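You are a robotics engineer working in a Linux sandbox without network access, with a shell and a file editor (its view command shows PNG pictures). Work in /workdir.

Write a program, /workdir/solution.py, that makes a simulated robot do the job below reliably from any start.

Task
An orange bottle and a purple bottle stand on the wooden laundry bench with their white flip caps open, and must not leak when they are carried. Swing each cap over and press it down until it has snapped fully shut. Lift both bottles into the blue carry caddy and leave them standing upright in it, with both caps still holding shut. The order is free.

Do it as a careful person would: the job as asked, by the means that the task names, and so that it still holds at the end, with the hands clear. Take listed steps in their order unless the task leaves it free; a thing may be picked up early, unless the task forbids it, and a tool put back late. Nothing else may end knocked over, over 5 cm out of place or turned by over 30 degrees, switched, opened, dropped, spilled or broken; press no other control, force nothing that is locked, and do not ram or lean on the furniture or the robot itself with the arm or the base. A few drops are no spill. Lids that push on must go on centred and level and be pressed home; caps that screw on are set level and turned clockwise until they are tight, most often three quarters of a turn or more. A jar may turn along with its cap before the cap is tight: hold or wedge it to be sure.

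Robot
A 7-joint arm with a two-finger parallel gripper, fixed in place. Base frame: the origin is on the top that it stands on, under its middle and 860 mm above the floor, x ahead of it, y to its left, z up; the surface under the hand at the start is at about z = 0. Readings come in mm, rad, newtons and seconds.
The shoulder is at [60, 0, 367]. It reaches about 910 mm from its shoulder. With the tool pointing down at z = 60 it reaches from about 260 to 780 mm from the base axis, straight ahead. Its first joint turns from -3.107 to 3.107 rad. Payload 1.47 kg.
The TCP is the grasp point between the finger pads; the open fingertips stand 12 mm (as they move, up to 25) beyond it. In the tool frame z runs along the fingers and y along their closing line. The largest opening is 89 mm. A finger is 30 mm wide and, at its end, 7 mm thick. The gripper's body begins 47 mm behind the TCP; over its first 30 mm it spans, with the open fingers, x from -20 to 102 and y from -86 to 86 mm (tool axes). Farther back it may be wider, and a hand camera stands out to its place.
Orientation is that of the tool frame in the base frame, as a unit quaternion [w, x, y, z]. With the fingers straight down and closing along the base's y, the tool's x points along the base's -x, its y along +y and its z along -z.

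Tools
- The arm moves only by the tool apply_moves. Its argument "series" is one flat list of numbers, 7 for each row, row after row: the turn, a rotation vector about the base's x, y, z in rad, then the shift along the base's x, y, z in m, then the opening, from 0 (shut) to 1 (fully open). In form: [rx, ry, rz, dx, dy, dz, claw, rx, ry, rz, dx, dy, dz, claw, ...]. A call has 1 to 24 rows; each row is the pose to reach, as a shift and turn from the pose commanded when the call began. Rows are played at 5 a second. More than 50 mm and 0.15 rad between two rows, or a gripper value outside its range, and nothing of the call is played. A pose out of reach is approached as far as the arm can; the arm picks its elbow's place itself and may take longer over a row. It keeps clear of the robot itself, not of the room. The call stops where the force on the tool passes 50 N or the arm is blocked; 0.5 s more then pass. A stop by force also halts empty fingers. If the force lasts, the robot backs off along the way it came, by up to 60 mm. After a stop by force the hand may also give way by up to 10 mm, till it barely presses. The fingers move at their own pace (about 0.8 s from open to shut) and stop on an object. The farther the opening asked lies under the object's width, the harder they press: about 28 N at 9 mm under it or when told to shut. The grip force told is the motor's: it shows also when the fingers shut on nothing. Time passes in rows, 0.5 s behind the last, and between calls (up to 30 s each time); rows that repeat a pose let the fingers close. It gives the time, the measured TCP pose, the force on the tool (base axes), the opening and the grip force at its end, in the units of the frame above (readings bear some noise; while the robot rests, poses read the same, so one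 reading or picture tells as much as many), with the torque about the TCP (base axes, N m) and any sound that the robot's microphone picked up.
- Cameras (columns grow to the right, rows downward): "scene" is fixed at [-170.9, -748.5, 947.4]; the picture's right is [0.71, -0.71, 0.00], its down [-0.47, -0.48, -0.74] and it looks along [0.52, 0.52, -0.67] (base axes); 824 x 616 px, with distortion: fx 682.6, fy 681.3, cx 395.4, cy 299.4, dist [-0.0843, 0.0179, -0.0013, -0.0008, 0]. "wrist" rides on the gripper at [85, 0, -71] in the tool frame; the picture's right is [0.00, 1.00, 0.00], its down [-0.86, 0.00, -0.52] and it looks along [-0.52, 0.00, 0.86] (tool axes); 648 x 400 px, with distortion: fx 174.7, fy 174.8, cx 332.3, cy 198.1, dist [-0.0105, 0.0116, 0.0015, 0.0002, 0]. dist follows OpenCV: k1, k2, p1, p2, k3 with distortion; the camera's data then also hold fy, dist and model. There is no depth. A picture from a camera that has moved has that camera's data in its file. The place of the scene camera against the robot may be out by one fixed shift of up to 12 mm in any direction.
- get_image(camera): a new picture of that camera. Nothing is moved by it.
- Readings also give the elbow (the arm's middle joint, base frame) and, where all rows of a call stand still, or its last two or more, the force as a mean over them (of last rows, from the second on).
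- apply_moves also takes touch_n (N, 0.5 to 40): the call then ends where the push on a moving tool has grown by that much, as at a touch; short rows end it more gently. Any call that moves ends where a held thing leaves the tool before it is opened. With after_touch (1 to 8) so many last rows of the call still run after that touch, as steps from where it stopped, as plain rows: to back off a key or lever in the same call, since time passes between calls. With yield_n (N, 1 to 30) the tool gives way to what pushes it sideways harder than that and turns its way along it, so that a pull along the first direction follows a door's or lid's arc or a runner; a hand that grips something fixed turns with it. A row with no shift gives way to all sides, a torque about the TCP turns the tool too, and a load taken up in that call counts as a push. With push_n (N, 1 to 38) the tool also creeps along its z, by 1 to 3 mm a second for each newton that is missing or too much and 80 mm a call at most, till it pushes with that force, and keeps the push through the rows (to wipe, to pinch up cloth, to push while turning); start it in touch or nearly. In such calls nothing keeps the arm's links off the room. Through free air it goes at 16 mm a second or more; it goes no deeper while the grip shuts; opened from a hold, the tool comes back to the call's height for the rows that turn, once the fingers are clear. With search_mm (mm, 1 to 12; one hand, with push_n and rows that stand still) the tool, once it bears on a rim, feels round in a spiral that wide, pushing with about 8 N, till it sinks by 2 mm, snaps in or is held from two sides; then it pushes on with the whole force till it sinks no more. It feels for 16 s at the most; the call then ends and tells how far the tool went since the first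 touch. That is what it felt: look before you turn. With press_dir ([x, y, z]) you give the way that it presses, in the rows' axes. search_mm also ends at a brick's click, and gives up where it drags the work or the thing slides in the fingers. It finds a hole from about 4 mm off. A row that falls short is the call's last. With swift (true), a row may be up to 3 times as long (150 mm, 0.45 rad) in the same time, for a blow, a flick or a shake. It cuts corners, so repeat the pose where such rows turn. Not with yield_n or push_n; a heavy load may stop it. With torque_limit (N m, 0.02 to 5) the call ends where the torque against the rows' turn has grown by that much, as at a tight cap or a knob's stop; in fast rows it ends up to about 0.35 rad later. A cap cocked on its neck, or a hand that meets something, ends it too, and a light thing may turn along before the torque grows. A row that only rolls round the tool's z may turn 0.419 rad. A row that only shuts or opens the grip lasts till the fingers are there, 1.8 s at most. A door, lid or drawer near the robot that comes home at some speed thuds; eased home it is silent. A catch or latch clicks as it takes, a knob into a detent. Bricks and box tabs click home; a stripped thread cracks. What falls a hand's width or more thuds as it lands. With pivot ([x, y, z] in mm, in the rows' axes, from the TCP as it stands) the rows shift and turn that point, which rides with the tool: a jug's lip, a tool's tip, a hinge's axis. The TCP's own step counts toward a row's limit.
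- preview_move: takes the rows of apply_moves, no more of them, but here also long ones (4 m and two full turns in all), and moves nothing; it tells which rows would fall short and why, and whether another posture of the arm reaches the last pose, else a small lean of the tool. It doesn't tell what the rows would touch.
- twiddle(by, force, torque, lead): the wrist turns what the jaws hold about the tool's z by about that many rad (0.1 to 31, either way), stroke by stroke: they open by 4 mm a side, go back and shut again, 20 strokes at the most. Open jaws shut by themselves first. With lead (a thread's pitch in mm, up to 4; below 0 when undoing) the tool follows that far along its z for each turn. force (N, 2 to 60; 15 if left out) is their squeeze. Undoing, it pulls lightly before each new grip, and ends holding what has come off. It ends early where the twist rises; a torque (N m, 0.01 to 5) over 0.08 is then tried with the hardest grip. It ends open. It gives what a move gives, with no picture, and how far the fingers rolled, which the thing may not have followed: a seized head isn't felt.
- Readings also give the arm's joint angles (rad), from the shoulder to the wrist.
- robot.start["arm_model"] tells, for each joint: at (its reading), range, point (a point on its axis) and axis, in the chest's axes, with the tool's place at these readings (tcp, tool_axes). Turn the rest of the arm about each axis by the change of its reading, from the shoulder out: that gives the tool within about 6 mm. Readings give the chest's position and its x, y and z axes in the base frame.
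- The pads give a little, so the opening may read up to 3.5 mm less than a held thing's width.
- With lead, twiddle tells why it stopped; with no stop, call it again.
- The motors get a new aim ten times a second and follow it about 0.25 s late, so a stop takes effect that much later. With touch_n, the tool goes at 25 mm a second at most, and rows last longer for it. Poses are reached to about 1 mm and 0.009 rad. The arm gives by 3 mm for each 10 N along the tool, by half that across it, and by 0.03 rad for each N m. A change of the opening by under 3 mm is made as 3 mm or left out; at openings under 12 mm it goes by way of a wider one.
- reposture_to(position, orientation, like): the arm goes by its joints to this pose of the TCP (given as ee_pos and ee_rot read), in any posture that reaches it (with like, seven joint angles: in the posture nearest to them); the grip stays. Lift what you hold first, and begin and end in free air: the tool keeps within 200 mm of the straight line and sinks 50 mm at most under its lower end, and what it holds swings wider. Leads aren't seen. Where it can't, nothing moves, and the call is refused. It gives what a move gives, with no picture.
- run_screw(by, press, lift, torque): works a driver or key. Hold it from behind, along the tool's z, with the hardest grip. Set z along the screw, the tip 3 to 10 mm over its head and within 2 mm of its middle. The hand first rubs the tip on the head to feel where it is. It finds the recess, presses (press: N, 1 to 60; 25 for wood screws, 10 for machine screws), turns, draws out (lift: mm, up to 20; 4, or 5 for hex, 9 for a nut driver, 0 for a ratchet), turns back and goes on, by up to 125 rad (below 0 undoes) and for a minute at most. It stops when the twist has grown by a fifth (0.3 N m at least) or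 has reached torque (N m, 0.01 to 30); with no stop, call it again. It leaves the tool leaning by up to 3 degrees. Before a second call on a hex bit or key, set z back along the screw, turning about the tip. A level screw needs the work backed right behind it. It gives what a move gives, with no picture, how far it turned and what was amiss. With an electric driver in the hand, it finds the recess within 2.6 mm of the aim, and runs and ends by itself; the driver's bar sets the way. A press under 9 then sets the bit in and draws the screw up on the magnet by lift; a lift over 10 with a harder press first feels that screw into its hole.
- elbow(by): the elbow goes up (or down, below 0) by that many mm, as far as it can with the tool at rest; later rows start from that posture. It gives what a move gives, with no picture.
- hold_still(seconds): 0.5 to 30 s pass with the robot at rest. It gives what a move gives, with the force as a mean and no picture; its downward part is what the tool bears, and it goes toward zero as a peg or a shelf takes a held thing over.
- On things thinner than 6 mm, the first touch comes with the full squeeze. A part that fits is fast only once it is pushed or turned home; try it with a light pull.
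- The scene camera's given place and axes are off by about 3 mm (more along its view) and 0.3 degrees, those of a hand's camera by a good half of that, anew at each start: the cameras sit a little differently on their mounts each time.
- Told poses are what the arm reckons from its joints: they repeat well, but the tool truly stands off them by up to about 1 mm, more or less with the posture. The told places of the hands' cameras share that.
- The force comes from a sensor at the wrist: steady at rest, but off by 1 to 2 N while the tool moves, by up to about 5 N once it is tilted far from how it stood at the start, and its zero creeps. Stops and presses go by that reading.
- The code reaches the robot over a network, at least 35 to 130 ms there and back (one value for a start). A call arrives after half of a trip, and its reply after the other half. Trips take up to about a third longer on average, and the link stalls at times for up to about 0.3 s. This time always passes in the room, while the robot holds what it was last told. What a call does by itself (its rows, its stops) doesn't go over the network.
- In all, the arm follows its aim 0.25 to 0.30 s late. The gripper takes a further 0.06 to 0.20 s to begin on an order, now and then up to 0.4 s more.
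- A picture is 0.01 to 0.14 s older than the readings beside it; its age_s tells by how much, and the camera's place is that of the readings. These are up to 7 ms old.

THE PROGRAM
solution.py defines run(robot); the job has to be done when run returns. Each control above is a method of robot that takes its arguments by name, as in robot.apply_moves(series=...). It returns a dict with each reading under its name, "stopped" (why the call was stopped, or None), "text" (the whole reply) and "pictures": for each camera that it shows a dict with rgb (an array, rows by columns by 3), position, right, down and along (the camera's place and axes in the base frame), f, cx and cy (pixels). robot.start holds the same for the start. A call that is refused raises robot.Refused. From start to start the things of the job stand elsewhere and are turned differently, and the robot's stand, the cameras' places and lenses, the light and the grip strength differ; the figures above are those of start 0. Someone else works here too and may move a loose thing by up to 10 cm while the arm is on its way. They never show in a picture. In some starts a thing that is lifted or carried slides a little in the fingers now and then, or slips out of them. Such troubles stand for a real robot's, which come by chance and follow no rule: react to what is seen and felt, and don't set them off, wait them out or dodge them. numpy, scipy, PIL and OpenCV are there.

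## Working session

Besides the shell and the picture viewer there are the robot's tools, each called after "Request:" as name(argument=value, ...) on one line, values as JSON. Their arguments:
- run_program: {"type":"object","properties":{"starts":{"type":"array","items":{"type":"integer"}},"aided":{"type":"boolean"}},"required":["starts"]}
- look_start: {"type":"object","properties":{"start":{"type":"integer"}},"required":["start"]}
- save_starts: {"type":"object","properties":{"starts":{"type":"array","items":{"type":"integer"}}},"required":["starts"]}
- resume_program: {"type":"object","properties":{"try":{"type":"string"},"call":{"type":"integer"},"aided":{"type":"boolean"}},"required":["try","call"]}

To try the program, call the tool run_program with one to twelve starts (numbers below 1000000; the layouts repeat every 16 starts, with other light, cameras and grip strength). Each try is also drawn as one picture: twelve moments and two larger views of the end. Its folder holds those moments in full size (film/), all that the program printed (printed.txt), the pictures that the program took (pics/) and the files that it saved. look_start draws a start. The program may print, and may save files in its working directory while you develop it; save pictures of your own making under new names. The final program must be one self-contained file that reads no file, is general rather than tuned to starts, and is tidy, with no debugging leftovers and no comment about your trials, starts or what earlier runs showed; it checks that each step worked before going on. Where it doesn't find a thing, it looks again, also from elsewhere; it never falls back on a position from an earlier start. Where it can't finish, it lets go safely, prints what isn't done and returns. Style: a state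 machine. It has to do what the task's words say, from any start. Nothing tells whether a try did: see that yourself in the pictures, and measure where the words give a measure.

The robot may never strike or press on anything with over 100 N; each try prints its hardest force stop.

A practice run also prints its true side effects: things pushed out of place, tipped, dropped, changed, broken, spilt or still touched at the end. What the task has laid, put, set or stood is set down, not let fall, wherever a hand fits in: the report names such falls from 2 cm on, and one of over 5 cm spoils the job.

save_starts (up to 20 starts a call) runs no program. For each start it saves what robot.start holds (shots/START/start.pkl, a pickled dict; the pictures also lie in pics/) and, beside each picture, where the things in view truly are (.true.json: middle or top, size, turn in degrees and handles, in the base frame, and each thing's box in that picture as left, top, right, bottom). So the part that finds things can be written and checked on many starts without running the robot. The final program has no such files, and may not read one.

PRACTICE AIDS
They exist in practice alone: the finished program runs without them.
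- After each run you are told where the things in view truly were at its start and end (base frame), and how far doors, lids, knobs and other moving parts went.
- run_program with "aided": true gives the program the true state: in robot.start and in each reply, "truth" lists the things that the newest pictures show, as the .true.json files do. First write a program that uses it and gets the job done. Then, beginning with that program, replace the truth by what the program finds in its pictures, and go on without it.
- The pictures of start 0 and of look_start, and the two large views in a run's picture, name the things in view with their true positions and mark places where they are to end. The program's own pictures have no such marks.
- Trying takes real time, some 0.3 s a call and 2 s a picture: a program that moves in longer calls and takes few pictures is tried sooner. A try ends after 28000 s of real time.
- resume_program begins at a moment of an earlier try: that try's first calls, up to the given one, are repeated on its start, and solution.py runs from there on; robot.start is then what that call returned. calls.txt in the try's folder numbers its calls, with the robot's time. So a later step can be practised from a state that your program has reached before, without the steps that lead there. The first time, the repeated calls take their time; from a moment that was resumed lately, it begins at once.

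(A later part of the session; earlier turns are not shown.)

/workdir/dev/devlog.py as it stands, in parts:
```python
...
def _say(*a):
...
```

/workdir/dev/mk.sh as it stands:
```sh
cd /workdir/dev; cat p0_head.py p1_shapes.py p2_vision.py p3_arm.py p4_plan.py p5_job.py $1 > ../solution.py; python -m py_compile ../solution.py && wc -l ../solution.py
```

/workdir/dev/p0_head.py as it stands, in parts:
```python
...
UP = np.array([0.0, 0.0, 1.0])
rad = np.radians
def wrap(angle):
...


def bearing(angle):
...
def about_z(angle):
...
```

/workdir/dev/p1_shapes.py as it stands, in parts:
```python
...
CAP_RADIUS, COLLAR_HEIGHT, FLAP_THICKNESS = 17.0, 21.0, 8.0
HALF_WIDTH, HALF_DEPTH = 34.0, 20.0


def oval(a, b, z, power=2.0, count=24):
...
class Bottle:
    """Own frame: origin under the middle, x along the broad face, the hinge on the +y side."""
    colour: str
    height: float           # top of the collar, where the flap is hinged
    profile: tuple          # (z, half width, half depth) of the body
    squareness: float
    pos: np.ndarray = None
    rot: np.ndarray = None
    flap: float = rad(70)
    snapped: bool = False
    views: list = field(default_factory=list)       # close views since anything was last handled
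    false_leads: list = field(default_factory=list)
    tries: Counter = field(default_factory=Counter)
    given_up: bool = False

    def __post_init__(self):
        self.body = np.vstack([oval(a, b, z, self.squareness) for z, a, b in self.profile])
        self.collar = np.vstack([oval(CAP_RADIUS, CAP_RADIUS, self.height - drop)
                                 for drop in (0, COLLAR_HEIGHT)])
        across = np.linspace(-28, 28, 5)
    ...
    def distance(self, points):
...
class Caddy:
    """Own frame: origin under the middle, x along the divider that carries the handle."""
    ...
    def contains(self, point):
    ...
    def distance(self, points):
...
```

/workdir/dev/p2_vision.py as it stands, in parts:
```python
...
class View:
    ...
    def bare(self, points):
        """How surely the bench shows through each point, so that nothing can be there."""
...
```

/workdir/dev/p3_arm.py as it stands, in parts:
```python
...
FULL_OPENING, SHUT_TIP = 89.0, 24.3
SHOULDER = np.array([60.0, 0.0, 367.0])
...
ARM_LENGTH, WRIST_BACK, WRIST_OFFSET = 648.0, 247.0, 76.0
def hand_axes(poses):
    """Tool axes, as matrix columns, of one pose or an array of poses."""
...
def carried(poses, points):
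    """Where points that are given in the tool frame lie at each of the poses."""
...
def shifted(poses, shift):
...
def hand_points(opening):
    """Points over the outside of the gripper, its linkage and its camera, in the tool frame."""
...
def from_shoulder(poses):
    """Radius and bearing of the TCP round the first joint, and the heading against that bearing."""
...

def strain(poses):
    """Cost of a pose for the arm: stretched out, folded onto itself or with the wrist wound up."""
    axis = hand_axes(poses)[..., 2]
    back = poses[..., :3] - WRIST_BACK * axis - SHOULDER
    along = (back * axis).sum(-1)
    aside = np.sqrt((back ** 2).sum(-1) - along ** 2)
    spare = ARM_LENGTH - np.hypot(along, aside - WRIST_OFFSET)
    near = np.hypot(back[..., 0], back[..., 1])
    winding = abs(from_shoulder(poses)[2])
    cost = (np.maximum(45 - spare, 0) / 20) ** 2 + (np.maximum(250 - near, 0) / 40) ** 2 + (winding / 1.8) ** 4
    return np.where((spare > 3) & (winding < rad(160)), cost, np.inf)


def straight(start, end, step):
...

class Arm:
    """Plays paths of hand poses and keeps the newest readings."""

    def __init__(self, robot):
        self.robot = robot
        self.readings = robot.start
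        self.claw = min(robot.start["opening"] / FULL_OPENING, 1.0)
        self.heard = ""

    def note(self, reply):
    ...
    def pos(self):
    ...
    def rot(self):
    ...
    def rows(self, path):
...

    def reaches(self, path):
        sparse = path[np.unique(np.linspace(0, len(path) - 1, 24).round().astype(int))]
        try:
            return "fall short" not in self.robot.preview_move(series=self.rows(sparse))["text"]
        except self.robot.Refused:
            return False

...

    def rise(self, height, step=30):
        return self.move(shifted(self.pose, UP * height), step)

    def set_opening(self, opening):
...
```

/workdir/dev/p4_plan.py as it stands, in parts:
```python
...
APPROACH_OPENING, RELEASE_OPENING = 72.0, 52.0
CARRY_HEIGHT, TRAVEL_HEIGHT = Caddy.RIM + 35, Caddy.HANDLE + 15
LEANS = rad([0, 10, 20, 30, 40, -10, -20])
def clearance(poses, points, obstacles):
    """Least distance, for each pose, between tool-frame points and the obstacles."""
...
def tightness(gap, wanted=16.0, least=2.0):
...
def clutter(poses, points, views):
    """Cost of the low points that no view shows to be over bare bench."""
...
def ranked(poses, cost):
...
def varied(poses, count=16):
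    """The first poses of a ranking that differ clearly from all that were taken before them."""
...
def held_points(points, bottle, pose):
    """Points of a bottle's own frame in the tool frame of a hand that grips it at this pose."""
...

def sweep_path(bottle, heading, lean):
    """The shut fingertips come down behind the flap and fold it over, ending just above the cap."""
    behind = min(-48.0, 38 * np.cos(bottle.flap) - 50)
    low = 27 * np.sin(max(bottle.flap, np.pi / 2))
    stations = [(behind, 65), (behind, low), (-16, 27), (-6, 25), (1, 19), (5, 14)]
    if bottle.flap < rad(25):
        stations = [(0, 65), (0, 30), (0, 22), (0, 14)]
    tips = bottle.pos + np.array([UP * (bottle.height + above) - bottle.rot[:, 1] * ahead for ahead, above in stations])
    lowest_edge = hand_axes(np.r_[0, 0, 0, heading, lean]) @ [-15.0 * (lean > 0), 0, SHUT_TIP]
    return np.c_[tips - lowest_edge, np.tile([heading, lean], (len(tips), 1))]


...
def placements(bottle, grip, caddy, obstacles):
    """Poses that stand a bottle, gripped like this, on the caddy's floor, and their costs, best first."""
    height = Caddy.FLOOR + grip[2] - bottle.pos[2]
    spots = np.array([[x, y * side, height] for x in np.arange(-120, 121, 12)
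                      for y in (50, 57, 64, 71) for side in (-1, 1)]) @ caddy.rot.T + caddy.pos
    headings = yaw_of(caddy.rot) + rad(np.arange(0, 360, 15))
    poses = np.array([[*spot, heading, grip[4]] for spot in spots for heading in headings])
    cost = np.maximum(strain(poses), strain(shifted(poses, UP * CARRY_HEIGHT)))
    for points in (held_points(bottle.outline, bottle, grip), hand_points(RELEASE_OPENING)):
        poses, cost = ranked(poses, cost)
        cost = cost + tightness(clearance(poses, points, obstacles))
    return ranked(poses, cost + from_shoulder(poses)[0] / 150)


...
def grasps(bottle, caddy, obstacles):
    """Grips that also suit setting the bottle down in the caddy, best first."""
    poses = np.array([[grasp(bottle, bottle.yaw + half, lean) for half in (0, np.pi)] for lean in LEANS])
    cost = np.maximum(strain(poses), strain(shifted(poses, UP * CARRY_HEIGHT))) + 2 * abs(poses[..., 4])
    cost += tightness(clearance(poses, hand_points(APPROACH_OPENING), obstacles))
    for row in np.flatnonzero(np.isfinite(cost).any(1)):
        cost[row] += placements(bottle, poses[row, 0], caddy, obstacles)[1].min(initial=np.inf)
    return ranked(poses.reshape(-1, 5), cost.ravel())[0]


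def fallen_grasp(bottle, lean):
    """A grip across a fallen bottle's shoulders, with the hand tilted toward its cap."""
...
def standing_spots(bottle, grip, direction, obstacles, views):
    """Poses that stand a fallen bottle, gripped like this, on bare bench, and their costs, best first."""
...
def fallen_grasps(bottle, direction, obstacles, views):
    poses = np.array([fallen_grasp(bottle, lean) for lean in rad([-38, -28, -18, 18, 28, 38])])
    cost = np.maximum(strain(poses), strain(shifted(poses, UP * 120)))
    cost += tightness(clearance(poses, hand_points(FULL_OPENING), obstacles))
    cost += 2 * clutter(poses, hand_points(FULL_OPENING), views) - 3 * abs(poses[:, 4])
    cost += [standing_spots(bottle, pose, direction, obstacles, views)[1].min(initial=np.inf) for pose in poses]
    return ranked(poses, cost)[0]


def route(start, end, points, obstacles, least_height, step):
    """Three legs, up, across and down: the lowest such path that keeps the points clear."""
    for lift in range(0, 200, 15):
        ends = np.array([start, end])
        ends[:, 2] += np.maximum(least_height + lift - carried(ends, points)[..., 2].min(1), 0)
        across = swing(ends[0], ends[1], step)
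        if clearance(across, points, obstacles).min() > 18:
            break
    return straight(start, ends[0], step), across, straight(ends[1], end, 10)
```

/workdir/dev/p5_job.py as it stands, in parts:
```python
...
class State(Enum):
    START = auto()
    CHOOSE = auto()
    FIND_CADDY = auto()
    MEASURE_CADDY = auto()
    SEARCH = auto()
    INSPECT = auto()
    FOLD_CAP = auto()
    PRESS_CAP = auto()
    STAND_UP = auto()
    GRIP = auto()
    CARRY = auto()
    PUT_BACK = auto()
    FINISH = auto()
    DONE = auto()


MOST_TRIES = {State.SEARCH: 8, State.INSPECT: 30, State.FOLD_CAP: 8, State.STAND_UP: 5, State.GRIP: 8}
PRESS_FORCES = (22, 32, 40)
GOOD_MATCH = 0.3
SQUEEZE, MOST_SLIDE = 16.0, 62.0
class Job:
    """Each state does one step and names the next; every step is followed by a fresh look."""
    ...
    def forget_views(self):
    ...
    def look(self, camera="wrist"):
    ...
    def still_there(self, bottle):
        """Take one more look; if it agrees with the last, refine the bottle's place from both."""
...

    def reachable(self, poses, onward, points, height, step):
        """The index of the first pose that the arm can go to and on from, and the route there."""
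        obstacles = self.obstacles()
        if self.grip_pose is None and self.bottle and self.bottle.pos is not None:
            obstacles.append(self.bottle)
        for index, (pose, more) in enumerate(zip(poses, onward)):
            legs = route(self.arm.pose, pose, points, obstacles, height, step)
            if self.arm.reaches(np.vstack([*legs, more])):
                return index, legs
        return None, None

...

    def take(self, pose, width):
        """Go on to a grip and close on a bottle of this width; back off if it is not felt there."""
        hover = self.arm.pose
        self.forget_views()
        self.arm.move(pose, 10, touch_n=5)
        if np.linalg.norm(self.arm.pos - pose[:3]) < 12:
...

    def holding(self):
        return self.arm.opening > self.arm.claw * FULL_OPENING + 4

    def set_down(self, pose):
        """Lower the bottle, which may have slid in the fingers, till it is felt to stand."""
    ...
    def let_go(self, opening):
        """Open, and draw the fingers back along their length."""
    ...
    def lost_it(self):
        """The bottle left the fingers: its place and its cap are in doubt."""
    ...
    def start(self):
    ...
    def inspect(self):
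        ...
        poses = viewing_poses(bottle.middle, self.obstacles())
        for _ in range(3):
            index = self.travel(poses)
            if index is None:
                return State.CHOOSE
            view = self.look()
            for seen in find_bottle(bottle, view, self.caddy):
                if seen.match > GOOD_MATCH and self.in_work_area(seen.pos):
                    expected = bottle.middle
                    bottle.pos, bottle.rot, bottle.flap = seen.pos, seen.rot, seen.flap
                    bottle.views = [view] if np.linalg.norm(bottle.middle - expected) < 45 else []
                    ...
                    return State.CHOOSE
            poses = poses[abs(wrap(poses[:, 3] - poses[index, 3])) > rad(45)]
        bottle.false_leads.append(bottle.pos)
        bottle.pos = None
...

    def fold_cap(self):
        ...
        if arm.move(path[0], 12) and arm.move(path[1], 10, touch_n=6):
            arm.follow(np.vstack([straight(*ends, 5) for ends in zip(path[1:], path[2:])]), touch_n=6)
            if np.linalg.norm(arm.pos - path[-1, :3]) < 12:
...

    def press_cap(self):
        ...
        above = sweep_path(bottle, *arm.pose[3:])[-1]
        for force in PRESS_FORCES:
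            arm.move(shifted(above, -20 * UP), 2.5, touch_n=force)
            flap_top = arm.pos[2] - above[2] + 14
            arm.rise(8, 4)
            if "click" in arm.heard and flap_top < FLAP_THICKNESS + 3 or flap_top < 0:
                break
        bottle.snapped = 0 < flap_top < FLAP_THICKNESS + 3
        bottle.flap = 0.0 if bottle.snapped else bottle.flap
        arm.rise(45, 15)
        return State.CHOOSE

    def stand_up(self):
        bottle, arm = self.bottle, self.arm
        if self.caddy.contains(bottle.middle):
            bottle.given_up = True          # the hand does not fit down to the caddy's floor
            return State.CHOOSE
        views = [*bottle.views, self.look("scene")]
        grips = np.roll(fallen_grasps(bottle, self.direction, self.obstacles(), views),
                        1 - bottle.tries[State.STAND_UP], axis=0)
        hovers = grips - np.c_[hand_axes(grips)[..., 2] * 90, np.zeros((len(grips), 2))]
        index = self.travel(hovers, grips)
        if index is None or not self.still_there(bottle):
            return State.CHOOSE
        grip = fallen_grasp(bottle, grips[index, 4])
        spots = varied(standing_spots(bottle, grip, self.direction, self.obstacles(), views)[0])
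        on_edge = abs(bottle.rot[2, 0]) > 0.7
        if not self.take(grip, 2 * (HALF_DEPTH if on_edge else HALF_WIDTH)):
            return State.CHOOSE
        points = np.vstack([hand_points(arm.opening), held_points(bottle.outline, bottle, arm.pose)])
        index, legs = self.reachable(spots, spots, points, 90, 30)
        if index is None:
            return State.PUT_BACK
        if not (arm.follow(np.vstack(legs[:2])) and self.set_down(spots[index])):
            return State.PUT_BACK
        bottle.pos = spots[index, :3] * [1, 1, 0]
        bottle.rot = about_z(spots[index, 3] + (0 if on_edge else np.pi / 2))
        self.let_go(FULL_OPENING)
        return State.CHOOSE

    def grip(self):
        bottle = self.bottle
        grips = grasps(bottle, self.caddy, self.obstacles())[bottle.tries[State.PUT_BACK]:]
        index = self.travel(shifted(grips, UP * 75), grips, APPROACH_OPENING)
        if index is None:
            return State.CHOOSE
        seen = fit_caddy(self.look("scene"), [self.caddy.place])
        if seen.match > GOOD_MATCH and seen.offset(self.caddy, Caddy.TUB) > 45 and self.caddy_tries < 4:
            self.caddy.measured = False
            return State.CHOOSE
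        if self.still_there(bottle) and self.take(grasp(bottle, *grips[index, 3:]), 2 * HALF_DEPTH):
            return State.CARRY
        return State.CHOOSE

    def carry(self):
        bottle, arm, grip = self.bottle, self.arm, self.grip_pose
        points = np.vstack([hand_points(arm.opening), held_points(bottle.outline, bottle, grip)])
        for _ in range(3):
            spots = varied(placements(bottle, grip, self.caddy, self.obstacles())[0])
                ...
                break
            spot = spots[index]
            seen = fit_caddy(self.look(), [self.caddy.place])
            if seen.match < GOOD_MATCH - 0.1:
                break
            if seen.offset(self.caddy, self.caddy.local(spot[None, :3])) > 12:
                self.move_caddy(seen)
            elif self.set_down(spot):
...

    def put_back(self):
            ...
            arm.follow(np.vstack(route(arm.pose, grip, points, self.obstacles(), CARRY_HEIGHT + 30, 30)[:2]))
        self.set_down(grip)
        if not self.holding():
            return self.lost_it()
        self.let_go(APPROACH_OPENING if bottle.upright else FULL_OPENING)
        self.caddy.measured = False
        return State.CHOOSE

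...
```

```bash
cd /workdir/dev; export OPENBLAS_NUM_THREADS=1
python - <<'E'
def sub(fn,a,b):
    s=open(fn).read();assert s.count(a)==1,(fn,a,s.count(a));open(fn,'w').write(s.replace(a,b))
def between(fn,a,b,new):
    s=open(fn).read();i=s.index(a);j=s.index(b,i) if b else len(s);open(fn,'w').write(s[:i]+new+s[j:])
between('p3_arm.py','def strain(','class Arm','''def spare_reach(poses):
    """How much farther the arm could stretch, and how far its wrist is from the first joint's axis."""
    axis = hand_axes(poses)[..., 2]
    back = poses[..., :3] - WRIST_BACK * axis - SHOULDER
    along = (back * axis).sum(-1)
    aside = np.sqrt((back ** 2).sum(-1) - along ** 2)
    return ARM_LENGTH - np.hypot(along, aside - WRIST_OFFSET), np.hypot(back[..., 0], back[..., 1])


def strain(poses):
    """Cost of a pose for the arm: stretched out, folded onto itself or with the wrist wound up."""
    spare, near = spare_reach(poses)
    winding = abs(from_shoulder(poses)[2])
    cost = (np.maximum(45 - spare, 0) / 20) ** 2 + (np.maximum(250 - near, 0) / 40) ** 2 + (winding / 1.8) ** 4
    return np.where((spare > 3) & (winding < rad(160)), cost, np.inf)


def in_steps(corners, step):
    """Evenly spaced poses along the lines through the corners, without the first."""
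    corners = np.array(corners, float)
    corners[:, 3] = np.unwrap(corners[:, 3])
    change = np.diff(corners, axis=0)
    steps = np.maximum(np.linalg.norm(change[:, :3], axis=1) / step, np.linalg.norm(change[:, 3:], axis=1) / 0.135)
    marks = np.r_[0, np.cumsum(steps + 1e-6)]
    wanted = np.linspace(0, marks[-1], int(np.ceil(marks[-1])) + 1)[1:]
    return np.stack([np.interp(wanted, marks, column) for column in corners.T], axis=1)


def swing(start, end, bow):
    """Poses round the first joint, drawn in by the bow midway, turning the hand as the wrist allows."""
    a, b = (np.array([*from_shoulder(pose), pose[2], pose[4]]) for pose in (start, end))
    share = np.linspace(0, 1, 25)
    radius, angle, heading, z, lean = (a + np.outer(share, b - a)).T
    radius = radius - bow * np.sin(np.pi * share) ** 0.5
    return np.c_[SHOULDER[0] + radius * np.cos(angle), SHOULDER[1] + radius * np.sin(angle), z,
                 angle + heading, lean]


''')
between('p3_arm.py','    def reaches(','    def rise(','''    def reaches(self, corners):
        path = in_steps([self.pose, *corners], 20)
        sparse = path[np.unique(np.linspace(0, len(path) - 1, 24).round().astype(int))]
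        try:
            return "fall short" not in self.robot.preview_move(series=self.rows(sparse))["text"]
        except self.robot.Refused:
            return False

    def follow(self, corners, step, **guard):
        """Go through these poses by at most this many mm a row; True if the last one was reached."""
        path = in_steps([self.pose, *corners], step)
        for part in np.array_split(path, -(-len(path) // 22)):
            part = np.vstack([in_steps([self.pose, part[0]], 48), part[1:]])[:24]
            reply = self.note(self.robot.apply_moves(series=self.rows(part), **guard))
            if reply["stopped"] or np.linalg.norm(self.pos - part[-1, :3]) > 6:
                return False
        return True

    def move(self, pose, step=40, **guard):
        return self.follow([pose], step, **guard)

''')
between('p4_plan.py','def route(',None,'''def drag_paths(bottle, direction, obstacles, views):
    """Strokes on which the shut fingertips, pressed on a fallen bottle, slide it to where there is room."""
    goal = SHOULDER * [1, 1, 0] + bearing(direction) * 380
    shifts = np.array([bearing(way) * length for way in rad(np.arange(0, 360, 20)) for length in (70, 120)])
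    outline = np.vstack([bottle.outline, bottle.collar]) @ bottle.rot.T + bottle.pos
    slid = outline + np.linspace(0, 1, 6)[:, None, None, None] * shifts[:, None]
    gaps = np.min([thing.distance(slid).min(-1) for thing in obstacles], axis=0)
    doubt = 1 - np.max([view.bare(slid[2:] * [1, 1, 0]) for view in views], axis=0)
    cost = (np.maximum(110 - gaps[-1], 0) / 15 + 20 * doubt.mean((0, 2))
            + np.maximum(np.minimum(gaps[0], 15) - gaps.min(0), 0)
            + np.linalg.norm(bottle.middle + shifts - goal, axis=1) / 60)
    shift = shifts[np.argmin(cost)]
    paths, off_middle = [], []
    for along, turn, lean in itertools.product((-35, -10, 15), rad(np.arange(0, 360, 20)), rad([0, 15, 30])):
        tip = bottle.middle * [1, 1, 2] + bottle.rot[:, 2] * along
        pose = fingertips_at(tip, direction + turn, lean)
        paths.append([shifted(pose, UP * 110), pose, shifted(pose, shift / 2), shifted(pose, shift)])
        off_middle.append(abs(along + 10) / 15)
    paths = np.array(paths)
    gap = clearance(paths, hand_points(0), obstacles).min(1)
    cost = strain(paths).max(1) + tightness(gap) + clutter(paths, hand_points(0), views).max(1)
    return ranked(paths, cost + off_middle + 3 * paths[:, 0, 4])[0][:12]


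def route(start, end, points, obstacles, least_height, bow=0.0):
    """Poses from above the start to above the end that keep the points clear and go no higher than need be."""
    across = swing(start, end, bow)
    lowest = across[:, 2] + least_height - carried(across, points)[..., 2].min(1)
    levels = lowest + np.arange(0, 230, 12)[:, None]
    trials = np.repeat(across[None], len(levels), axis=0)
    trials[..., 2] = levels
    gaps = np.minimum.accumulate(np.minimum(clearance(trials, points, obstacles), 26)[::-1])[::-1]
    z = np.maximum(levels[np.argmax(gaps, axis=0), np.arange(len(across))], across[:, 2])
    z = np.minimum(np.maximum.accumulate(z), np.maximum.accumulate(z[::-1])[::-1])
    run = np.r_[0, np.cumsum(np.linalg.norm(np.diff(across[:, :2], axis=0), axis=1))]
    across[:, 2] = (z - np.maximum(abs(run - run[:, None]) - 20, 0)).max(1)
    return across


''')
sub('p4_plan.py','''    lowest_edge = hand_axes(np.r_[0, 0, 0, heading, lean]) @ [-15.0 * (lean > 0), 0, SHUT_TIP]
    return np.c_[tips - lowest_edge, np.tile([heading, lean], (len(tips), 1))]
''','''    return np.array([fingertips_at(tip, heading, lean) for tip in tips])
''')
sub('p4_plan.py','''def sweep_path(bottle''','''def fingertips_at(point, heading, lean):
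    """The pose that puts the lowest edge of the shut fingertips at a point."""
    edge = hand_axes(np.r_[0, 0, 0, heading, lean]) @ [-15.0 * (lean > 0), 0, SHUT_TIP]
    return np.r_[point - edge, heading, lean]


def sweep_path(bottle''')
sub('p4_plan.py','CARRY_HEIGHT, TRAVEL_HEIGHT = Caddy.RIM + 35, Caddy.HANDLE + 15','CLUTTER_HEIGHT, CARRY_HEIGHT, TRAVEL_HEIGHT = 90.0, Caddy.RIM + 32, Caddy.HANDLE + 15')
sub('p4_plan.py','''    return ranked(poses, cost + from_shoulder(poses)[0] / 150)''','''    radius, _, winding = from_shoulder(poses)
    return ranked(poses, cost + radius / 150 + abs(winding - from_shoulder(grip)[2]) / 2)''')
sub('p4_plan.py','''    for row in np.flatnonzero(np.isfinite(cost).any(1)):
        cost[row] += placements(bottle, poses[row, 0], caddy, obstacles)[1].min(initial=np.inf)
''','''    for row, column in np.argwhere(cost < cost.min() + 12):
        cost[row, column] += placements(bottle, poses[row, column], caddy, obstacles)[1].min(initial=np.inf) - 100
''')
sub('p4_plan.py','''    return ranked(poses, cost)[0]


def drag''','''    return ranked(poses, cost)


def drag''')
between('p5_job.py','    def reachable(','    def take(','''    def reachable(self, poses, onward, points, heights):
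        """The index of the first pose that the arm can go to and on from, and the route to above it."""
        obstacles = self.obstacles()
        if self.grip_pose is None and self.bottle and self.bottle.pos is not None:
            obstacles.append(self.bottle)
        for index, (pose, more) in enumerate(zip(poses, onward)):
            for height, bow in itertools.product(heights, (0, 50, 110)):
                path = route(self.arm.pose, pose, points, obstacles, height, bow)
                spare, near = spare_reach(path[1:])
                if spare.min() > 0 and (not bow or near.min() > 250):
                    if self.arm.reaches(np.vstack([path, pose, more])):
                        return index, path
        return None, None

    def travel(self, poses, onward=None, opening=FULL_OPENING):
        """Take the empty hand to the first pose in reach; gives its index, or None."""
        arm = self.arm
        index, path = self.reachable(poses, poses if onward is None else onward, hand_points(FULL_OPENING),
                                     (TRAVEL_HEIGHT, TRAVEL_HEIGHT - 50))
        if index is None:
            return None
        arm.claw = opening / FULL_OPENING
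        if arm.follow(path, 45) and (path[-1, 2] < poses[index, 2] + 3 or arm.move(poses[index], 10, touch_n=6)):
            return index
        arm.rise(60)
        self.caddy.measured = False
        self.forget_views()
        return None

''')
sub('p5_job.py','''            poses = poses[abs(wrap(poses[:, 3] - poses[index, 3])) > rad(45)]
''','''            poses = poses[np.argsort(abs(wrap(poses[:, 3] - poses[index, 3])) < rad(45), kind="stable")]
''')
sub('p5_job.py','''arm.follow(np.vstack([straight(*ends, 5) for ends in zip(path[1:], path[2:])]), touch_n=6)''','''arm.follow(path[2:], 4, touch_n=6)''')
between('p5_job.py','        for force in PRESS_FORCES','        bottle.flap = 0.0 if','''        for force in PRESS_FORCES:
            arm.move(shifted(above, -UP * (12 + 0.6 * force)), 2.5, touch_n=force)
            flap_top = arm.pos[2] - above[2] + 14
            arm.rise(8, 4)
            if "click" in arm.heard:
                bottle.snap_force = force
            bottle.snapped = force >= bottle.snap_force and -3 < flap_top < FLAP_THICKNESS + 3
            if bottle.snapped or flap_top <= -3:
                break
''')
sub('p5_job.py','PRESS_FORCES = (22, 32, 40)\n','')
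sub('p1_shapes.py','HALF_WIDTH, HALF_DEPTH = 34.0, 20.0\n','HALF_WIDTH, HALF_DEPTH = 34.0, 20.0\nPRESS_FORCES = (22, 30, 38)\n')
sub('p1_shapes.py','    snapped: bool = False\n','    snapped: bool = False\n    snap_force: float = PRESS_FORCES[-1]            # a press that is known to be enough\n')
between('p5_job.py','    def stand_up(','    def grip(','''    def stand_up(self):
        bottle, arm = self.bottle, self.arm
        if self.caddy.contains(bottle.middle):
            bottle.given_up = True          # the hand does not fit down to the caddy's floor
            return State.CHOOSE
        views = [*bottle.views, self.look("scene")]
        grips, cost = fallen_grasps(bottle, self.direction, self.obstacles(), views)
        print(cost, np.degrees(grips[:, 4]), file=open('log.txt', 'a'))
        if cost.min(initial=np.inf) > 25 and bottle.tries[State.DRAG] < 3:
            return State.DRAG
        hovers = grips - np.c_[hand_axes(grips)[..., 2] * 90, np.zeros((len(grips), 2))]
        index = self.travel(hovers, grips)
        if index is None:
            return State.DRAG
        if not self.still_there(bottle):
            return State.CHOOSE
        grip = fallen_grasp(bottle, grips[index, 4])
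        spots = varied(standing_spots(bottle, grip, self.direction, self.obstacles(), views)[0])
        on_edge = abs(bottle.rot[2, 0]) > 0.7
        if not self.take(grip, 2 * (HALF_DEPTH if on_edge else HALF_WIDTH)):
            return State.CHOOSE
        index, path = self.reachable(spots, spots, self.hand_and_load(), (CLUTTER_HEIGHT - 20,))
        if index is None or not (arm.follow(path, 30) and self.set_down(spots[index])):
            return State.PUT_BACK
        bottle.pos = spots[index, :3] * [1, 1, 0]
        bottle.rot = about_z(spots[index, 3] + (0 if on_edge else np.pi / 2))
        self.let_go(FULL_OPENING)
        return State.CHOOSE

    def drag(self):
        bottle, arm = self.bottle, self.arm
        bottle.tries[State.DRAG] += 1
        paths = drag_paths(bottle, self.direction, self.obstacles(), [*bottle.views, self.look("scene")])
        self.forget_views()
        index = self.travel(paths[:, 0], paths, opening=0)
        if index is not None:
            _, on_top, _, end = paths[index]
            arm.move(shifted(on_top, -10 * UP), 10, touch_n=4)
            if abs(arm.pos[2] - on_top[2]) < 9:
                arm.move(arm.pose + end - on_top, 8, push_n=8, press_dir=[0, 0, -1])
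                bottle.pos = bottle.pos + (arm.pos - on_top[:3]) * [1, 1, 0]
            arm.rise(110)
        return State.CHOOSE

''')
sub('p5_job.py','    STAND_UP = auto()\n','    STAND_UP = auto()\n    DRAG = auto()\n')
sub('p5_job.py','State.STAND_UP: 5','State.STAND_UP: 10')
sub('p5_job.py','''    def holding(self):''','''    def hand_and_load(self):
        return np.vstack([hand_points(self.arm.opening), held_points(self.bottle.outline, self.bottle, self.grip_pose)])

    def holding(self):''')
between('p5_job.py','        points = np.vstack([hand_points(arm.opening), held_points(bottle.outline, bottle, grip)])\n        for _ in range(3)','            spot = spots[index]','''        for _ in range(3):
            spots = varied(placements(bottle, grip, self.caddy, self.obstacles())[0])
            index, path = self.reachable(shifted(spots, UP * (CARRY_HEIGHT - Caddy.FLOOR)), spots,
                                         self.hand_and_load(), (CLUTTER_HEIGHT,))
            if index is None or not arm.move(path[0], 35) or arm.opening < 2 * HALF_DEPTH - 4:
                break
            if not arm.follow(path, 35):
                break
''')
between('p5_job.py','            points = np.vstack([hand_points(arm.opening), held_points(bottle.outline, bottle, grip)])','        self.set_down(grip)','''            arm.follow(route(arm.pose, grip, self.hand_and_load(), self.obstacles(), CARRY_HEIGHT + 30), 30)
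''')
sub('p5_job.py','''        self.let_go(APPROACH_OPENING if bottle.upright else FULL_OPENING)
        self.caddy.measured = False
''','''        self.let_go(APPROACH_OPENING if bottle.upright else FULL_OPENING)
''')
sub('p5_job.py','''            if seen.match < GOOD_MATCH - 0.1:
                break
            if seen.offset''','''            if seen.match < GOOD_MATCH - 0.1:
                self.caddy.measured = False
                break
            if seen.offset''')
E
cat > devlay.py <<'E'


# ======== practice harness: lay a bottle down at random places and recover it
_rng=None;_left=[3]
_carry=Job.carry
def _lay(self):
    b,arm,g=self.bottle,self.arm,self.grip_pose
    if _left[0]==0: return _carry(self)
    _left[0]-=1;load=held_points(np.vstack([b.outline,b.collar]),b,g);ob=self.obstacles()
    near=_rng.random()<.6
    for _ in range(20000):
        p=(SHOULDER*[1,1,0]+about_z(self.direction)@[_rng.uniform(200,720),_rng.uniform(-110,170),0])
        lean=g[4]+rad(55)*(1 if g[4]<rad(5) else -1)
        pose=np.r_[p,_rng.uniform(-np.pi,np.pi),lean];pose[2]=8-carried(pose,load)[:,2].min()
        if not strain(pose)<6 or carried(pose,hand_points(89))[:,2].min()<25 or self.caddy.contains(p): continue
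        gl=clearance(pose,load,ob);gc=self.caddy.distance(carried(pose,load)).min()
        if gl<8 or clearance(pose,hand_points(70),ob)<15 or (near and gc>30): continue
        w=(carried(pose,np.vstack([load,hand_points(70)]))-SHOULDER*[1,1,0])@about_z(self.direction)
        if w[w[:,2]<130,1].max()>190 or w[:len(load),1].min()<-130: continue
        k,path=self.reachable(pose[None],pose[None],self.hand_and_load(),(120,))
        if k is not None: break
    arm.follow(path,30);arm.move(pose,15);arm.set_opening(70);arm.set_opening(70)
    arm.move(shifted(arm.pose,-arm.rot[:,2]*40),20)
    _say('=== LAID',near,pose[:3],np.degrees(pose[3:]));b.tries.clear();self.caddy_tries=0
    return self.lost_it()
Job.carry=_lay
_run=run
def run(robot):
    global _rng
    _rng=np.random.default_rng(int(robot.start['pictures']['scene']['f']*10)+SEED)
    _run(robot)
SEED=0
E
sh mk.sh "devlog.py devlay.py"
```

```text
1301 ../solution.py
```

Request:
run_program(starts=[6,8], aided=true)

```text
start 6: the program ran to its end; ended at 379 s after 259 calls; force stops 0; side effects: none; picture: runs/009_start6/film.png
truly, at the start (base frame, mm): collar gel flip cap middle [367.0, 179.0, 149.0], turned to 70.0 degrees (shut 0.0, open 150.0); brush rinse flip cap middle [302.0, -4.0, 139.0], turned to 70.0 degrees (shut 0.0, open 150.0); collar gel bottle middle [382.0, 178.0, 66.0], turned 85.0 degrees; carry caddy middle [760.0, 5.0, 105.0], turned 0.0 degrees; brush rinse bottle middle [296.0, -18.0, 61.0], turned -23.0 degrees
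truly, at the end (base frame, mm): collar gel flip cap middle [660.0, -54.0, 140.0], turned to -0.0 degrees (shut 0.0, open 150.0); brush rinse flip cap middle [658.0, 60.0, 130.0], turned to -0.0 degrees (shut 0.0, open 150.0); collar gel bottle middle [660.0, -54.0, 70.0], turned -62.0 degrees; carry caddy middle [764.0, 4.0, 105.0], turned 1.0 degrees; brush rinse bottle middle [658.0, 60.0, 65.0], turned 57.0 degrees; rechargeable battery middle [530.0, 230.0, 25.0], turned 0.0 degrees; rechargeable battery middle [490.0, 215.0, 25.0], turned 0.0 degrees; electric toothbrush button middle [725.0, 321.0, 90.0], slid to -0.0 (shut 0.0, open 3.0); thread reel middle [900.0, 200.0, 22.0], turned 0.0 degrees; rechargeable battery middle [450.0, 230.0, 25.0], turned 0.0 degrees
truly, parts that move: collar gel flip cap turns from 0 (shut) to 150 (open) degrees: 70 at the start, 0 to 70 on the way, -0 at the end; brush rinse flip cap turns from 0 (shut) to 150 (open) degrees: 70 at the start, -0 to 70 on the way, -0 at the end; electric toothbrush head turns from 0 (shut) to 360 (open) degrees: -0 at the start, -0 to -0 on the way, -0 at the end; electric toothbrush button slides from 0 (shut) to 3 (open) mm: -0 at the start, -0 to -0 on the way, -0 at the end; ultraviolet steriliser start button slides from 0 (shut) to 3 (open) mm: -0 at the start, -0 to -0 on the way, -0 at the end; battery charger contact lid turns from 0 (shut) to 160 (open) degrees: -0 at the start, -0 to -0 on the way, -0 at the end; ultraviolet steriliser lid turns from 0 (shut) to 100 (open) degrees: -0 at the start, -0 to -0 on the way, -0 at the end; laundry bench middle top drawer slides from 0 (shut) to 390 (open) mm: 0 at the start, 0 to 0 on the way, 0 at the end

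start 8: the program ran to its end; ended at 434 s after 292 calls; force stops 0; side effects: none; picture: runs/009_start8/film.png
truly, at the start (base frame, mm): collar gel flip cap middle [366.0, 55.0, 149.0], turned to 70.0 degrees (shut 0.0, open 150.0); brush rinse flip cap middle [315.0, -68.0, 139.0], turned to 70.0 degrees (shut 0.0, open 150.0); collar gel bottle middle [367.0, 70.0, 66.0], turned 177.0 degrees; carry caddy middle [760.0, 5.0, 105.0], turned 0.0 degrees; brush rinse bottle middle [321.0, -82.0, 61.0], turned 24.0 degrees
truly, at the end (base frame, mm): collar gel flip cap middle [654.0, -53.0, 140.0], turned to -0.0 degrees (shut 0.0, open 150.0); brush rinse flip cap middle [653.0, 62.0, 130.0], turned to -0.0 degrees (shut 0.0, open 150.0); collar gel bottle middle [654.0, -53.0, 70.0], turned -62.0 degrees; carry caddy middle [760.0, 5.0, 105.0], turned 0.0 degrees; brush rinse bottle middle [653.0, 62.0, 65.0], turned 57.0 degrees; rechargeable battery middle [530.0, 230.0, 25.0], turned 0.0 degrees; rechargeable battery middle [490.0, 215.0, 25.0], turned 0.0 degrees; electric toothbrush button middle [725.0, 321.0, 90.0], slid to -0.0 (shut 0.0, open 3.0); rechargeable battery middle [450.0, 230.0, 25.0], turned 0.0 degrees
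truly, parts that move: collar gel flip cap turns from 0 (shut) to 150 (open) degrees: 70 at the start, 0 to 70 on the way, -0 at the end; brush rinse flip cap turns from 0 (shut) to 150 (open) degrees: 70 at the start, 0 to 70 on the way, -0 at the end; electric toothbrush head turns from 0 (shut) to 360 (open) degrees: -0 at the start, -0 to -0 on the way, -0 at the end; electric toothbrush button slides from 0 (shut) to 3 (open) mm: -0 at the start, -0 to -0 on the way, -0 at the end; ultraviolet steriliser start button slides from 0 (shut) to 3 (open) mm: -0 at the start, -0 to -0 on the way, -0 at the end; battery charger contact lid turns from 0 (shut) to 160 (open) degrees: -0 at the start, -0 to -0 on the way, -0 at the end; ultraviolet steriliser lid turns from 0 (shut) to 100 (open) degrees: -0 at the start, -0 to -0 on the way, -0 at the end; laundry bench middle top drawer slides from 0 (shut) to 390 (open) mm: 0 at the start, 0 to 0 on the way, 0 at the end
```

```bash
cd /workdir/dev; cat > lg.sh <<'E'
# compact log: from the first match of $2 on
sed -n "/${2:-START}/,\$p" /workdir/runs/$1/log.txt | grep -v "stopped in row.*open 0.0" | sed -e 's/ -> CHOOSE//; s/ cpu .*//; s/stopped in row [0-9]*: the force on the tool changed[^[]*/touch /; s/pics //; s/caddy \[[^]]*\] [-0-9.]* err/cerr/; s/  */ /g; s/snapped/S/; s/\[\] //' | grep -v "^[0-9.]* PRESS_CAP.* S" | cut -c1-140
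E
sh lg.sh 009_start6 LAID; echo; sh lg.sh 009_start8 LAID
```

```text
75.1 === LAID True [519.4 127.3 97.7] [24.8 34.4]
80.7 MEASURE_CADDY [11] lean 30 cerr [2.6 0.5] 0.3
80.7 SEARCH [12] lean 30 orange [527.5 135.2 34. ] yaw -152 flap 0 LYING err [-4.5 6.2] -87
85.0 INSPECT [13] lean -0 orange [534. 128.5 34. ] yaw -155 flap 0 LYING err [ 2. -0.5] 90
[-1.3 -0.8 0.2] [38. 28. 18.]
111.5 touch z 86.9 F [0.4, -0.1, -2.3] open 39.6
114.7 STAND_UP [14, 15] lean -51 orange [429.4 45.5 66. ] yaw -39 flap 0 up err [-102.6 -83.5] 26
117.8 INSPECT [16] lean 1 orange [433.2 40.7 66. ] yaw -42 flap 3 up err [ 0.2 -1.3] -0
127.1 FOLD_CAP [17] lean -0 orange [433.2 41.4 66. ] yaw -40 flap 1 up err [ 0.2 -0.6] 2 -> PRESS_CAP
134.0 INSPECT [18] lean 0 orange [434. 41.5 66. ] yaw -42 flap 0 up S err [ 1. -0.5] -0
146.1 GRIP [19, 20] lean -20 orange [432.5 41.9 66. ] yaw -42 flap 0 up S err [-0.5 -0.1] -0 -> CARRY
156.3 === LAID False [414.8 7.4 97.9] [-80. 34.9]
163.6 MEASURE_CADDY [21] lean 30 cerr [0.9 0.1] 0.1
163.6 SEARCH [22] lean 30 orange [416.9 18.2 34. ] yaw 100 flap 0 LYING err [-1.1 3.2] 90
168.0 INSPECT [23] lean -0 orange [420.4 16. 34. ] yaw 101 flap 0 LYING err [2.4 1. ] -89
[-0.5 -0.3 0.4 0.8 1. 1.3] [ 38. -38. 28. -28. 18. -18.]
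168.0 reach index 1 of 6
179.1 STAND_UP [24, 25] lean -38 orange [420.4 16. 34. ] yaw 101 flap 0 LYING err [-61.6 -10. ] -71
183.4 INSPECT [26] lean -0 orange [482.6 26. 20. ] yaw 171 flap 0 LYING err [ 0.6 -0. ] -1
185.1 INSPECT [27] lean -0 orange [482.6 26. 20. ] yaw 171 flap 0 LYING err [ 0.6 -0. ] -1
[2.5 2.7 2.9 3. 3.1 3.2] [-18. -28. 28. -38. 18. 38.]
213.4 touch z 85.1 F [-0.1, -0.3, -0.6] open 67.6
216.8 STAND_UP [28, 29] lean 72 orange [388.8 84.9 66. ] yaw 51 flap 0 up err [-93.2 58.9] 59
220.6 INSPECT [30] lean 0 orange [393.1 81. 66. ] yaw 51 flap 0 up err [ 0.1 -1. ] -3
229.5 FOLD_CAP [31] lean 0 orange [393.8 81. 66. ] yaw 55 flap 0 up err [ 0.8 -1. ] 1 -> PRESS_CAP
236.4 INSPECT [32] lean -0 orange [392.4 81.1 66. ] yaw 56 flap 0 up S err [-0.6 -0.9] 2
248.5 GRIP [33, 34] lean -20 orange [392.4 79.9 66. ] yaw 54 flap 0 up S err [-0.6 -2.1] 0 -> CARRY
259.1 === LAID True [457.5 -15.7 97.3] [-19.7 35.1]
264.3 MEASURE_CADDY [35] lean 30 cerr [2. 1.] -0.2
264.3 SEARCH [36] lean 30 orange [465. -19.4 34. ] yaw 165 flap 0 LYING err [-1. 5.6] -88
270.6 INSPECT [37, 38] lean -0 orange [466.5 -27.9 34. ] yaw 164 flap 0 LYING err [ 0.5 -2.9] -89
[0.2 0.4 5.3] [28. 18. 38.]
294.1 touch z 87.7 F [-0.2, -0.3, -2.3] open 39.6
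297.3 STAND_UP [39, 40] lean -63 orange [348.8 84.3 66. ] yaw -19 flap 0 up err [-117.2 109.3] 88
300.8 INSPECT [41] lean -0 orange [351. 81.9 66. ] yaw -22 flap 10 up err [ 2. -2.1] -0
309.7 FOLD_CAP [42] lean 0 orange [349.1 82.6 66. ] yaw -20 flap 1 up err [ 0.1 -1.4] 2 -> PRESS_CAP
316.6 INSPECT [43] lean -0 orange [349.8 82.6 66. ] yaw -23 flap 0 up S err [ 0.8 -1.4] -1
328.5 GRIP [44, 45] lean -20 orange [347.9 82.6 66. ] yaw -19 flap 0 up S err [-1.1 -1.4] 3 -> CARRY
338.6 touch z 111.5 F [0.1, -0.2, -1.9] open 40.0
341.4 CARRY [46] lean -20 cerr [2. 1.] -0.2 orange [659.1 -53.5 70. ] yaw -59 flap 0 up S
344.2 INSPECT [47] lean -0 orange [660.8 -55.4 70. ] yaw -61 flap 0 up S err [ 0.8 -1.4] 1
347.1 INSPECT [48] lean 0 purple [296.7 -19. 61. ] yaw -19 flap 0 up S err [ 0.7 -1. ] 4
358.4 GRIP [49, 50] lean -20 purple [295.5 -19. 61. ] yaw -19 flap 0 up S err [-0.5 -1. ] 4 -> CARRY
368.9 touch z 102.3 F [0.3, 0.1, -2.0] open 39.6
372.0 CARRY [51] lean -20 cerr [2. 1.] -0.2 purple [657.1 60.2 65. ] yaw 61 flap 0 up S
376.0 INSPECT [52] lean 20 purple [658.7 58.9 65. ] yaw 56 flap 0 up S err [ 0.7 -1.1] -1
377.9 INSPECT [53] lean -0 orange [660. -56. 70.] yaw -66 flap 0 up S err [ 0. -2.] -4
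379.0 FINISH lean 0 orange [660. -56. 70.] yaw -66 flap 0 up S err [ 0. -2.] -4 -> DONE

77.1 === LAID True [508.7 32.7 98.7] [75.2 35.1]
83.2 MEASURE_CADDY [11] lean 30 cerr [0.8 3.5] 0.0
83.2 SEARCH [12] lean 30 orange [520.1 57. 34. ] yaw -107 flap 0 LYING err [ 5.1 13. ] 89
86.6 INSPECT [13] lean -0 orange [517.7 45.5 34. ] yaw -107 flap 0 LYING err [2.7 1.5] 89
[]
86.6 STAND_UP [14] lean -0 orange [517.7 45.5 34. ] yaw -107 flap 0 LYING err [2.7 1.5] 89 -> DRAG
102.8 DRAG [15] lean 0 orange [427.4 121.9 34. ] yaw -107 flap 0 LYING err [-87.6 77.9] 89
104.4 INSPECT [16] lean 0 orange [438.5 115.1 20. ] yaw -11 flap 0 LYING err [-5.5 0.1] 4
[-1. -0.1 0.4 0.6 1.4 2. ] [ 38. 28. 18. -38. -28. -18.]
125.0 STAND_UP [17, 18] lean 38 orange [438. 115.1 20.4] yaw -10 flap 0 LYING err [-6. 0.1] 5
128.4 INSPECT [19] lean -0 orange [440.5 117.6 34. ] yaw -103 flap 0 LYING err [-2.5 1.6] -88
[-1. -0.3 0.2 0.8 1.3 2. ] [ 38. 28. 18. -38. -28. -18.]
154.6 touch z 85.6 F [-0.5, -0.2, -2.1] open 39.6
158.1 STAND_UP [20, 21] lean -53 orange [348.5 49.6 66. ] yaw -18 flap 0 up err [-94.5 -66.4] -3
161.1 INSPECT [22] lean 0 orange [350.4 50.2 66. ] yaw 166 flap 3 up err [0.4 0.2] 2
170.3 FOLD_CAP [23] lean -0 orange [350.4 50.2 66. ] yaw 168 flap 3 up err [0.4 0.2] 4 -> PRESS_CAP
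176.8 INSPECT [24] lean 0 orange [349.1 50. 66. ] yaw 166 flap 0 up S err [-0.9 0. ] 2
188.9 GRIP [25, 26] lean -20 orange [348.3 50.4 66. ] yaw 169 flap 0 up S err [-1.7 0.4] 5 -> CARRY
199.7 === LAID True [503.4 -61.6 97.9] [63.4 35.1]
205.9 MEASURE_CADDY [27] lean 30 cerr [1.1 1.5] -0.3
205.9 SEARCH [28] lean 30 orange [516.3 -37.6 34. ] yaw -118 flap 0 LYING err [ 4.3 11.4] 89
209.3 INSPECT [29] lean -0 orange [ 616.7 -186.5 66. ] yaw 180 flap 119 up err [ 104.7 -137.5] 27
211.9 INSPECT [30] lean 0 orange [513.4 -49.7 34. ] yaw -118 flap 0 LYING err [ 1.4 -0.7] 89
214.4 INSPECT [31] lean 0 orange [ 615.9 -195.6 66. ] yaw 172 flap 37 up err [ 103.9 -146.6] 19
216.9 INSPECT [32] lean -0 orange [513.4 -49.4 34. ] yaw -116 flap 0 LYING err [ 1.4 -0.4] -89
219.1 INSPECT [33] lean 0 orange [ 602.9 -170.9 66. ] yaw -156 flap 129 up err [ 90.9 -121.9] 51
221.5 INSPECT [34] lean -0 orange [513.2 -49.6 34. ] yaw -118 flap 0 LYING err [ 1.2 -0.6] 89
223.7 INSPECT [35] lean 0 orange [ 588.8 -202.9 66. ] yaw -22 flap 49 up err [ 76.8 -153.9] 5
226.1 INSPECT [36] lean -0 orange [514. -49.9 34. ] yaw -118 flap 0 LYING err [ 2. -0.9] 89
231.2 INSPECT [37, 38] lean 0 orange [514.5 -49.9 34. ] yaw -118 flap 0 LYING err [ 2.5 -0.9] 89
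[-0.5 0. 1. 1.1 1.2 1.8] [ 38. 28. -28. 18. -38. -18.]
258.7 touch z 87.6 F [0.1, 0.0, -0.6] open 39.6
262.0 STAND_UP [39, 40] lean -52 orange [348.5 49.6 66. ] yaw -18 flap 0 up err [-163.5 98.6] 9
265.4 INSPECT [41] lean 0 orange [347.8 49.5 66. ] yaw 162 flap 3 up err [0.8 0.5] 3
274.5 FOLD_CAP [42] lean -0 orange [347.4 49.9 66. ] yaw 161 flap 0 up err [0.4 0.9] 2 -> PRESS_CAP
281.4 INSPECT [43] lean 0 orange [348.3 49.7 66. ] yaw 164 flap 0 up S err [0.3 0.7] 5
293.5 GRIP [44, 45] lean -20 orange [347.5 49.7 66. ] yaw 163 flap 0 up S err [-0.5 0.7] 4 -> CARRY
306.9 === LAID False [408.1 58.5 98.7] [131.1 35.1]
315.0 MEASURE_CADDY [46] lean 30 cerr [1.1 1.5] 0.3
315.0 SEARCH [47] lean 30 orange [395.8 77.4 34. ] yaw -49 flap 0 LYING err [ 1.8 13.4] -88
319.2 INSPECT [48] lean -0 orange [393.8 63.7 34. ] yaw -48 flap 0 LYING err [-0.2 -0.3] -87
[-0.9 -0.4 0.1 0.9 1.7 2.2] [-38. -28. -18. 38. 28. 18.]
344.1 touch z 87.9 F [-0.6, 0.1, -2.3] open 39.6
347.5 STAND_UP [49, 50] lean 52 orange [467.1 93.5 66. ] yaw -38 flap 0 up err [73.1 29.5] -77
350.7 INSPECT [51] lean -0 orange [467.9 93.4 66. ] yaw -34 flap 6 up err [-0.1 0.4] 1
360.5 FOLD_CAP [52] lean 0 orange [467.9 93.4 66. ] yaw -34 flap 4 up err [-0.1 0.4] 1 -> PRESS_CAP
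368.0 INSPECT [53] lean -0 orange [468.6 94.7 66. ] yaw -34 flap 0 up S err [0.6 1.7] 0
380.7 GRIP [54, 55] lean -20 orange [467.1 94.7 66. ] yaw -31 flap 0 up S err [-0.9 1.7] 3 -> CARRY
390.6 touch z 112.5 F [-0.2, -0.3, -1.6] open 40.0
393.5 CARRY [56] lean -20 cerr [1.1 1.5] 0.3 orange [653.2 -51.4 70. ] yaw -60 flap 0 up S
397.7 INSPECT [57] lean 20 orange [654.7 -51.8 70. ] yaw -61 flap 0 up S err [0.7 1.2] 1
400.3 INSPECT [58] lean 1 purple [322.1 -80.9 61. ] yaw 32 flap 0 up S err [1.1 1.1] 8
413.1 GRIP [59, 60] lean -20 purple [320.9 -82. 61. ] yaw 27 flap 0 up S err [-0.1 0. ] 3 -> CARRY
423.7 touch z 102.4 F [-0.7, -0.1, -1.8] open 39.6
426.6 CARRY [61] lean -20 cerr [1.1 1.5] 0.3 purple [652.6 63.3 65. ] yaw 60 flap 0 up S
431.0 INSPECT [62] lean 20 purple [653.8 64. 65. ] yaw 55 flap 0 up S err [0.8 2. ] -2
433.0 INSPECT [63] lean -0 orange [655. -52.7 70. ] yaw -68 flap 0 up S err [1. 0.3] -6
434.2 FINISH lean -0 orange [655. -52.7 70. ] yaw -68 flap 0 up S err [1. 0.3] -6 -> DONE
```

```bash
cd /workdir/dev; cat > pics.py <<'E'
import cv2,numpy as np,pickle,sys
ims=[];C={}
for a in sys.argv[1:]:
    d,i=a.split(':')
    if d not in C: C[d]=pickle.load(open(f'/workdir/runs/{d}/log.pkl','rb'))
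    l=C[d][int(i)];im=l['pic']['rgb'][:,:,::-1].copy()
    im=im[:340,80:580].copy() if l['cam']=='wrist' else cv2.resize(im[56:],(500,340))
    cv2.putText(im,f"{d[4:]}:{i} {l['tag']}",(5,20),0,.6,(0,255,0),2);ims.append(im)
while len(ims)%3: ims.append(ims[0]*0)
cv2.imwrite('/tmp/w.png',np.vstack([np.hstack(ims[i:i+3]) for i in range(0,len(ims),3)]))
E
python pics.py 009_start6:{23,24,25} 009_start8:{16,29,18}; sed -n '/^168.0/,/^183.4/p' ../runs/009_start6/log.txt | cut -c1-150; awk '$2>167 && $2<181' ../runs/009_start6/calls.txt
python - <<'E'
import pickle
L=pickle.load(open('/workdir/runs/009_start6/log.pkl','rb'))
for i in (11,21,24,25,26,35): T=L[i]['truth'];print(i,L[i]['p'],T['carry caddy']['centre'],T['collar gel bottle'])
E
```

```text
168.0 INSPECT pics [23] lean -0  orange [420.4  16.   34. ] yaw 101 flap 0 LYING err [2.4 1. ] -89 -> CHOOSE cpu 0.3
[-0.5 -0.3  0.4  0.8  1.   1.3] [ 38. -38.  28. -28.  18. -18.]
168.0      reach index 1 of 6
179.1 STAND_UP pics [24, 25] lean -38  orange [420.4  16.   34. ] yaw 101 flap 0 LYING err [-61.6 -10. ] -71 -> CHOOSE cpu 0.6
183.4 INSPECT pics [26] lean -0  orange [482.6  26.   20. ] yaw 171 flap 0 LYING err [ 0.6 -0. ] -1 -> CHOOSE cpu 0.5
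113 167.2 s apply_moves
114 168.0 s apply_moves
115 168.1 s get_image
116 168.5 s get_image
117 169.1 s preview_move
118 169.2 s preview_move
119 169.3 s preview_move
120 169.4 s preview_move
121 169.5 s preview_move
122 172.9 s apply_moves
123 179.1 s apply_moves
124 179.2 s get_image
125 179.4 s preview_move
11 [660.9   4.9 319.5] [760.0, 5.0, 105.0] {'name': 'collar gel bottle', 'centre': [532.0, 129.0, 34.0], 'size': [68.0, 40.0, 132.0], 'yaw': -65.0, 'tilt': 90, 'foot_top_z': [-3.0, 70.0]}
21 [662.6   5.4 319.2] [764.0, 4.0, 105.0] {'name': 'collar gel bottle', 'centre': [418.0, 15.0, 34.0], 'size': [68.0, 40.0, 132.0], 'yaw': 10.0, 'tilt': 90, 'foot_top_z': [-3.0, 70.0]}
24 [417.5  17.8 240.6] [764.0, 4.0, 105.0] {'name': 'collar gel bottle', 'centre': [418.0, 15.0, 34.0], 'size': [68.0, 40.0, 132.0], 'yaw': 10.0, 'tilt': 90, 'foot_top_z': [-3.0, 70.0]}
25 [406.2  89.8 104.4] [764.0, 4.0, 105.0] {'name': 'collar gel bottle', 'centre': [482.0, 26.0, 20.0], 'size': [68.0, 40.0, 132.0], 'yaw': 172.0, 'tilt': 90, 'foot_top_z': [-2.0, 42.0]}
26 [420.6  16.2 240.8] [764.0, 4.0, 105.0] {'name': 'collar gel bottle', 'centre': [482.0, 26.0, 20.0], 'size': [68.0, 40.0, 132.0], 'yaw': 172.0, 'tilt': 90, 'foot_top_z': [-2.0, 42.0]}
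35 [665.2   3.9 319.4] [764.0, 4.0, 105.0] {'name': 'collar gel bottle', 'centre': [466.0, -25.0, 34.0], 'size': [68.0, 40.0, 132.0], 'yaw': -107.0, 'tilt': 90, 'foot_top_z': [-3.0, 70.0]}
```

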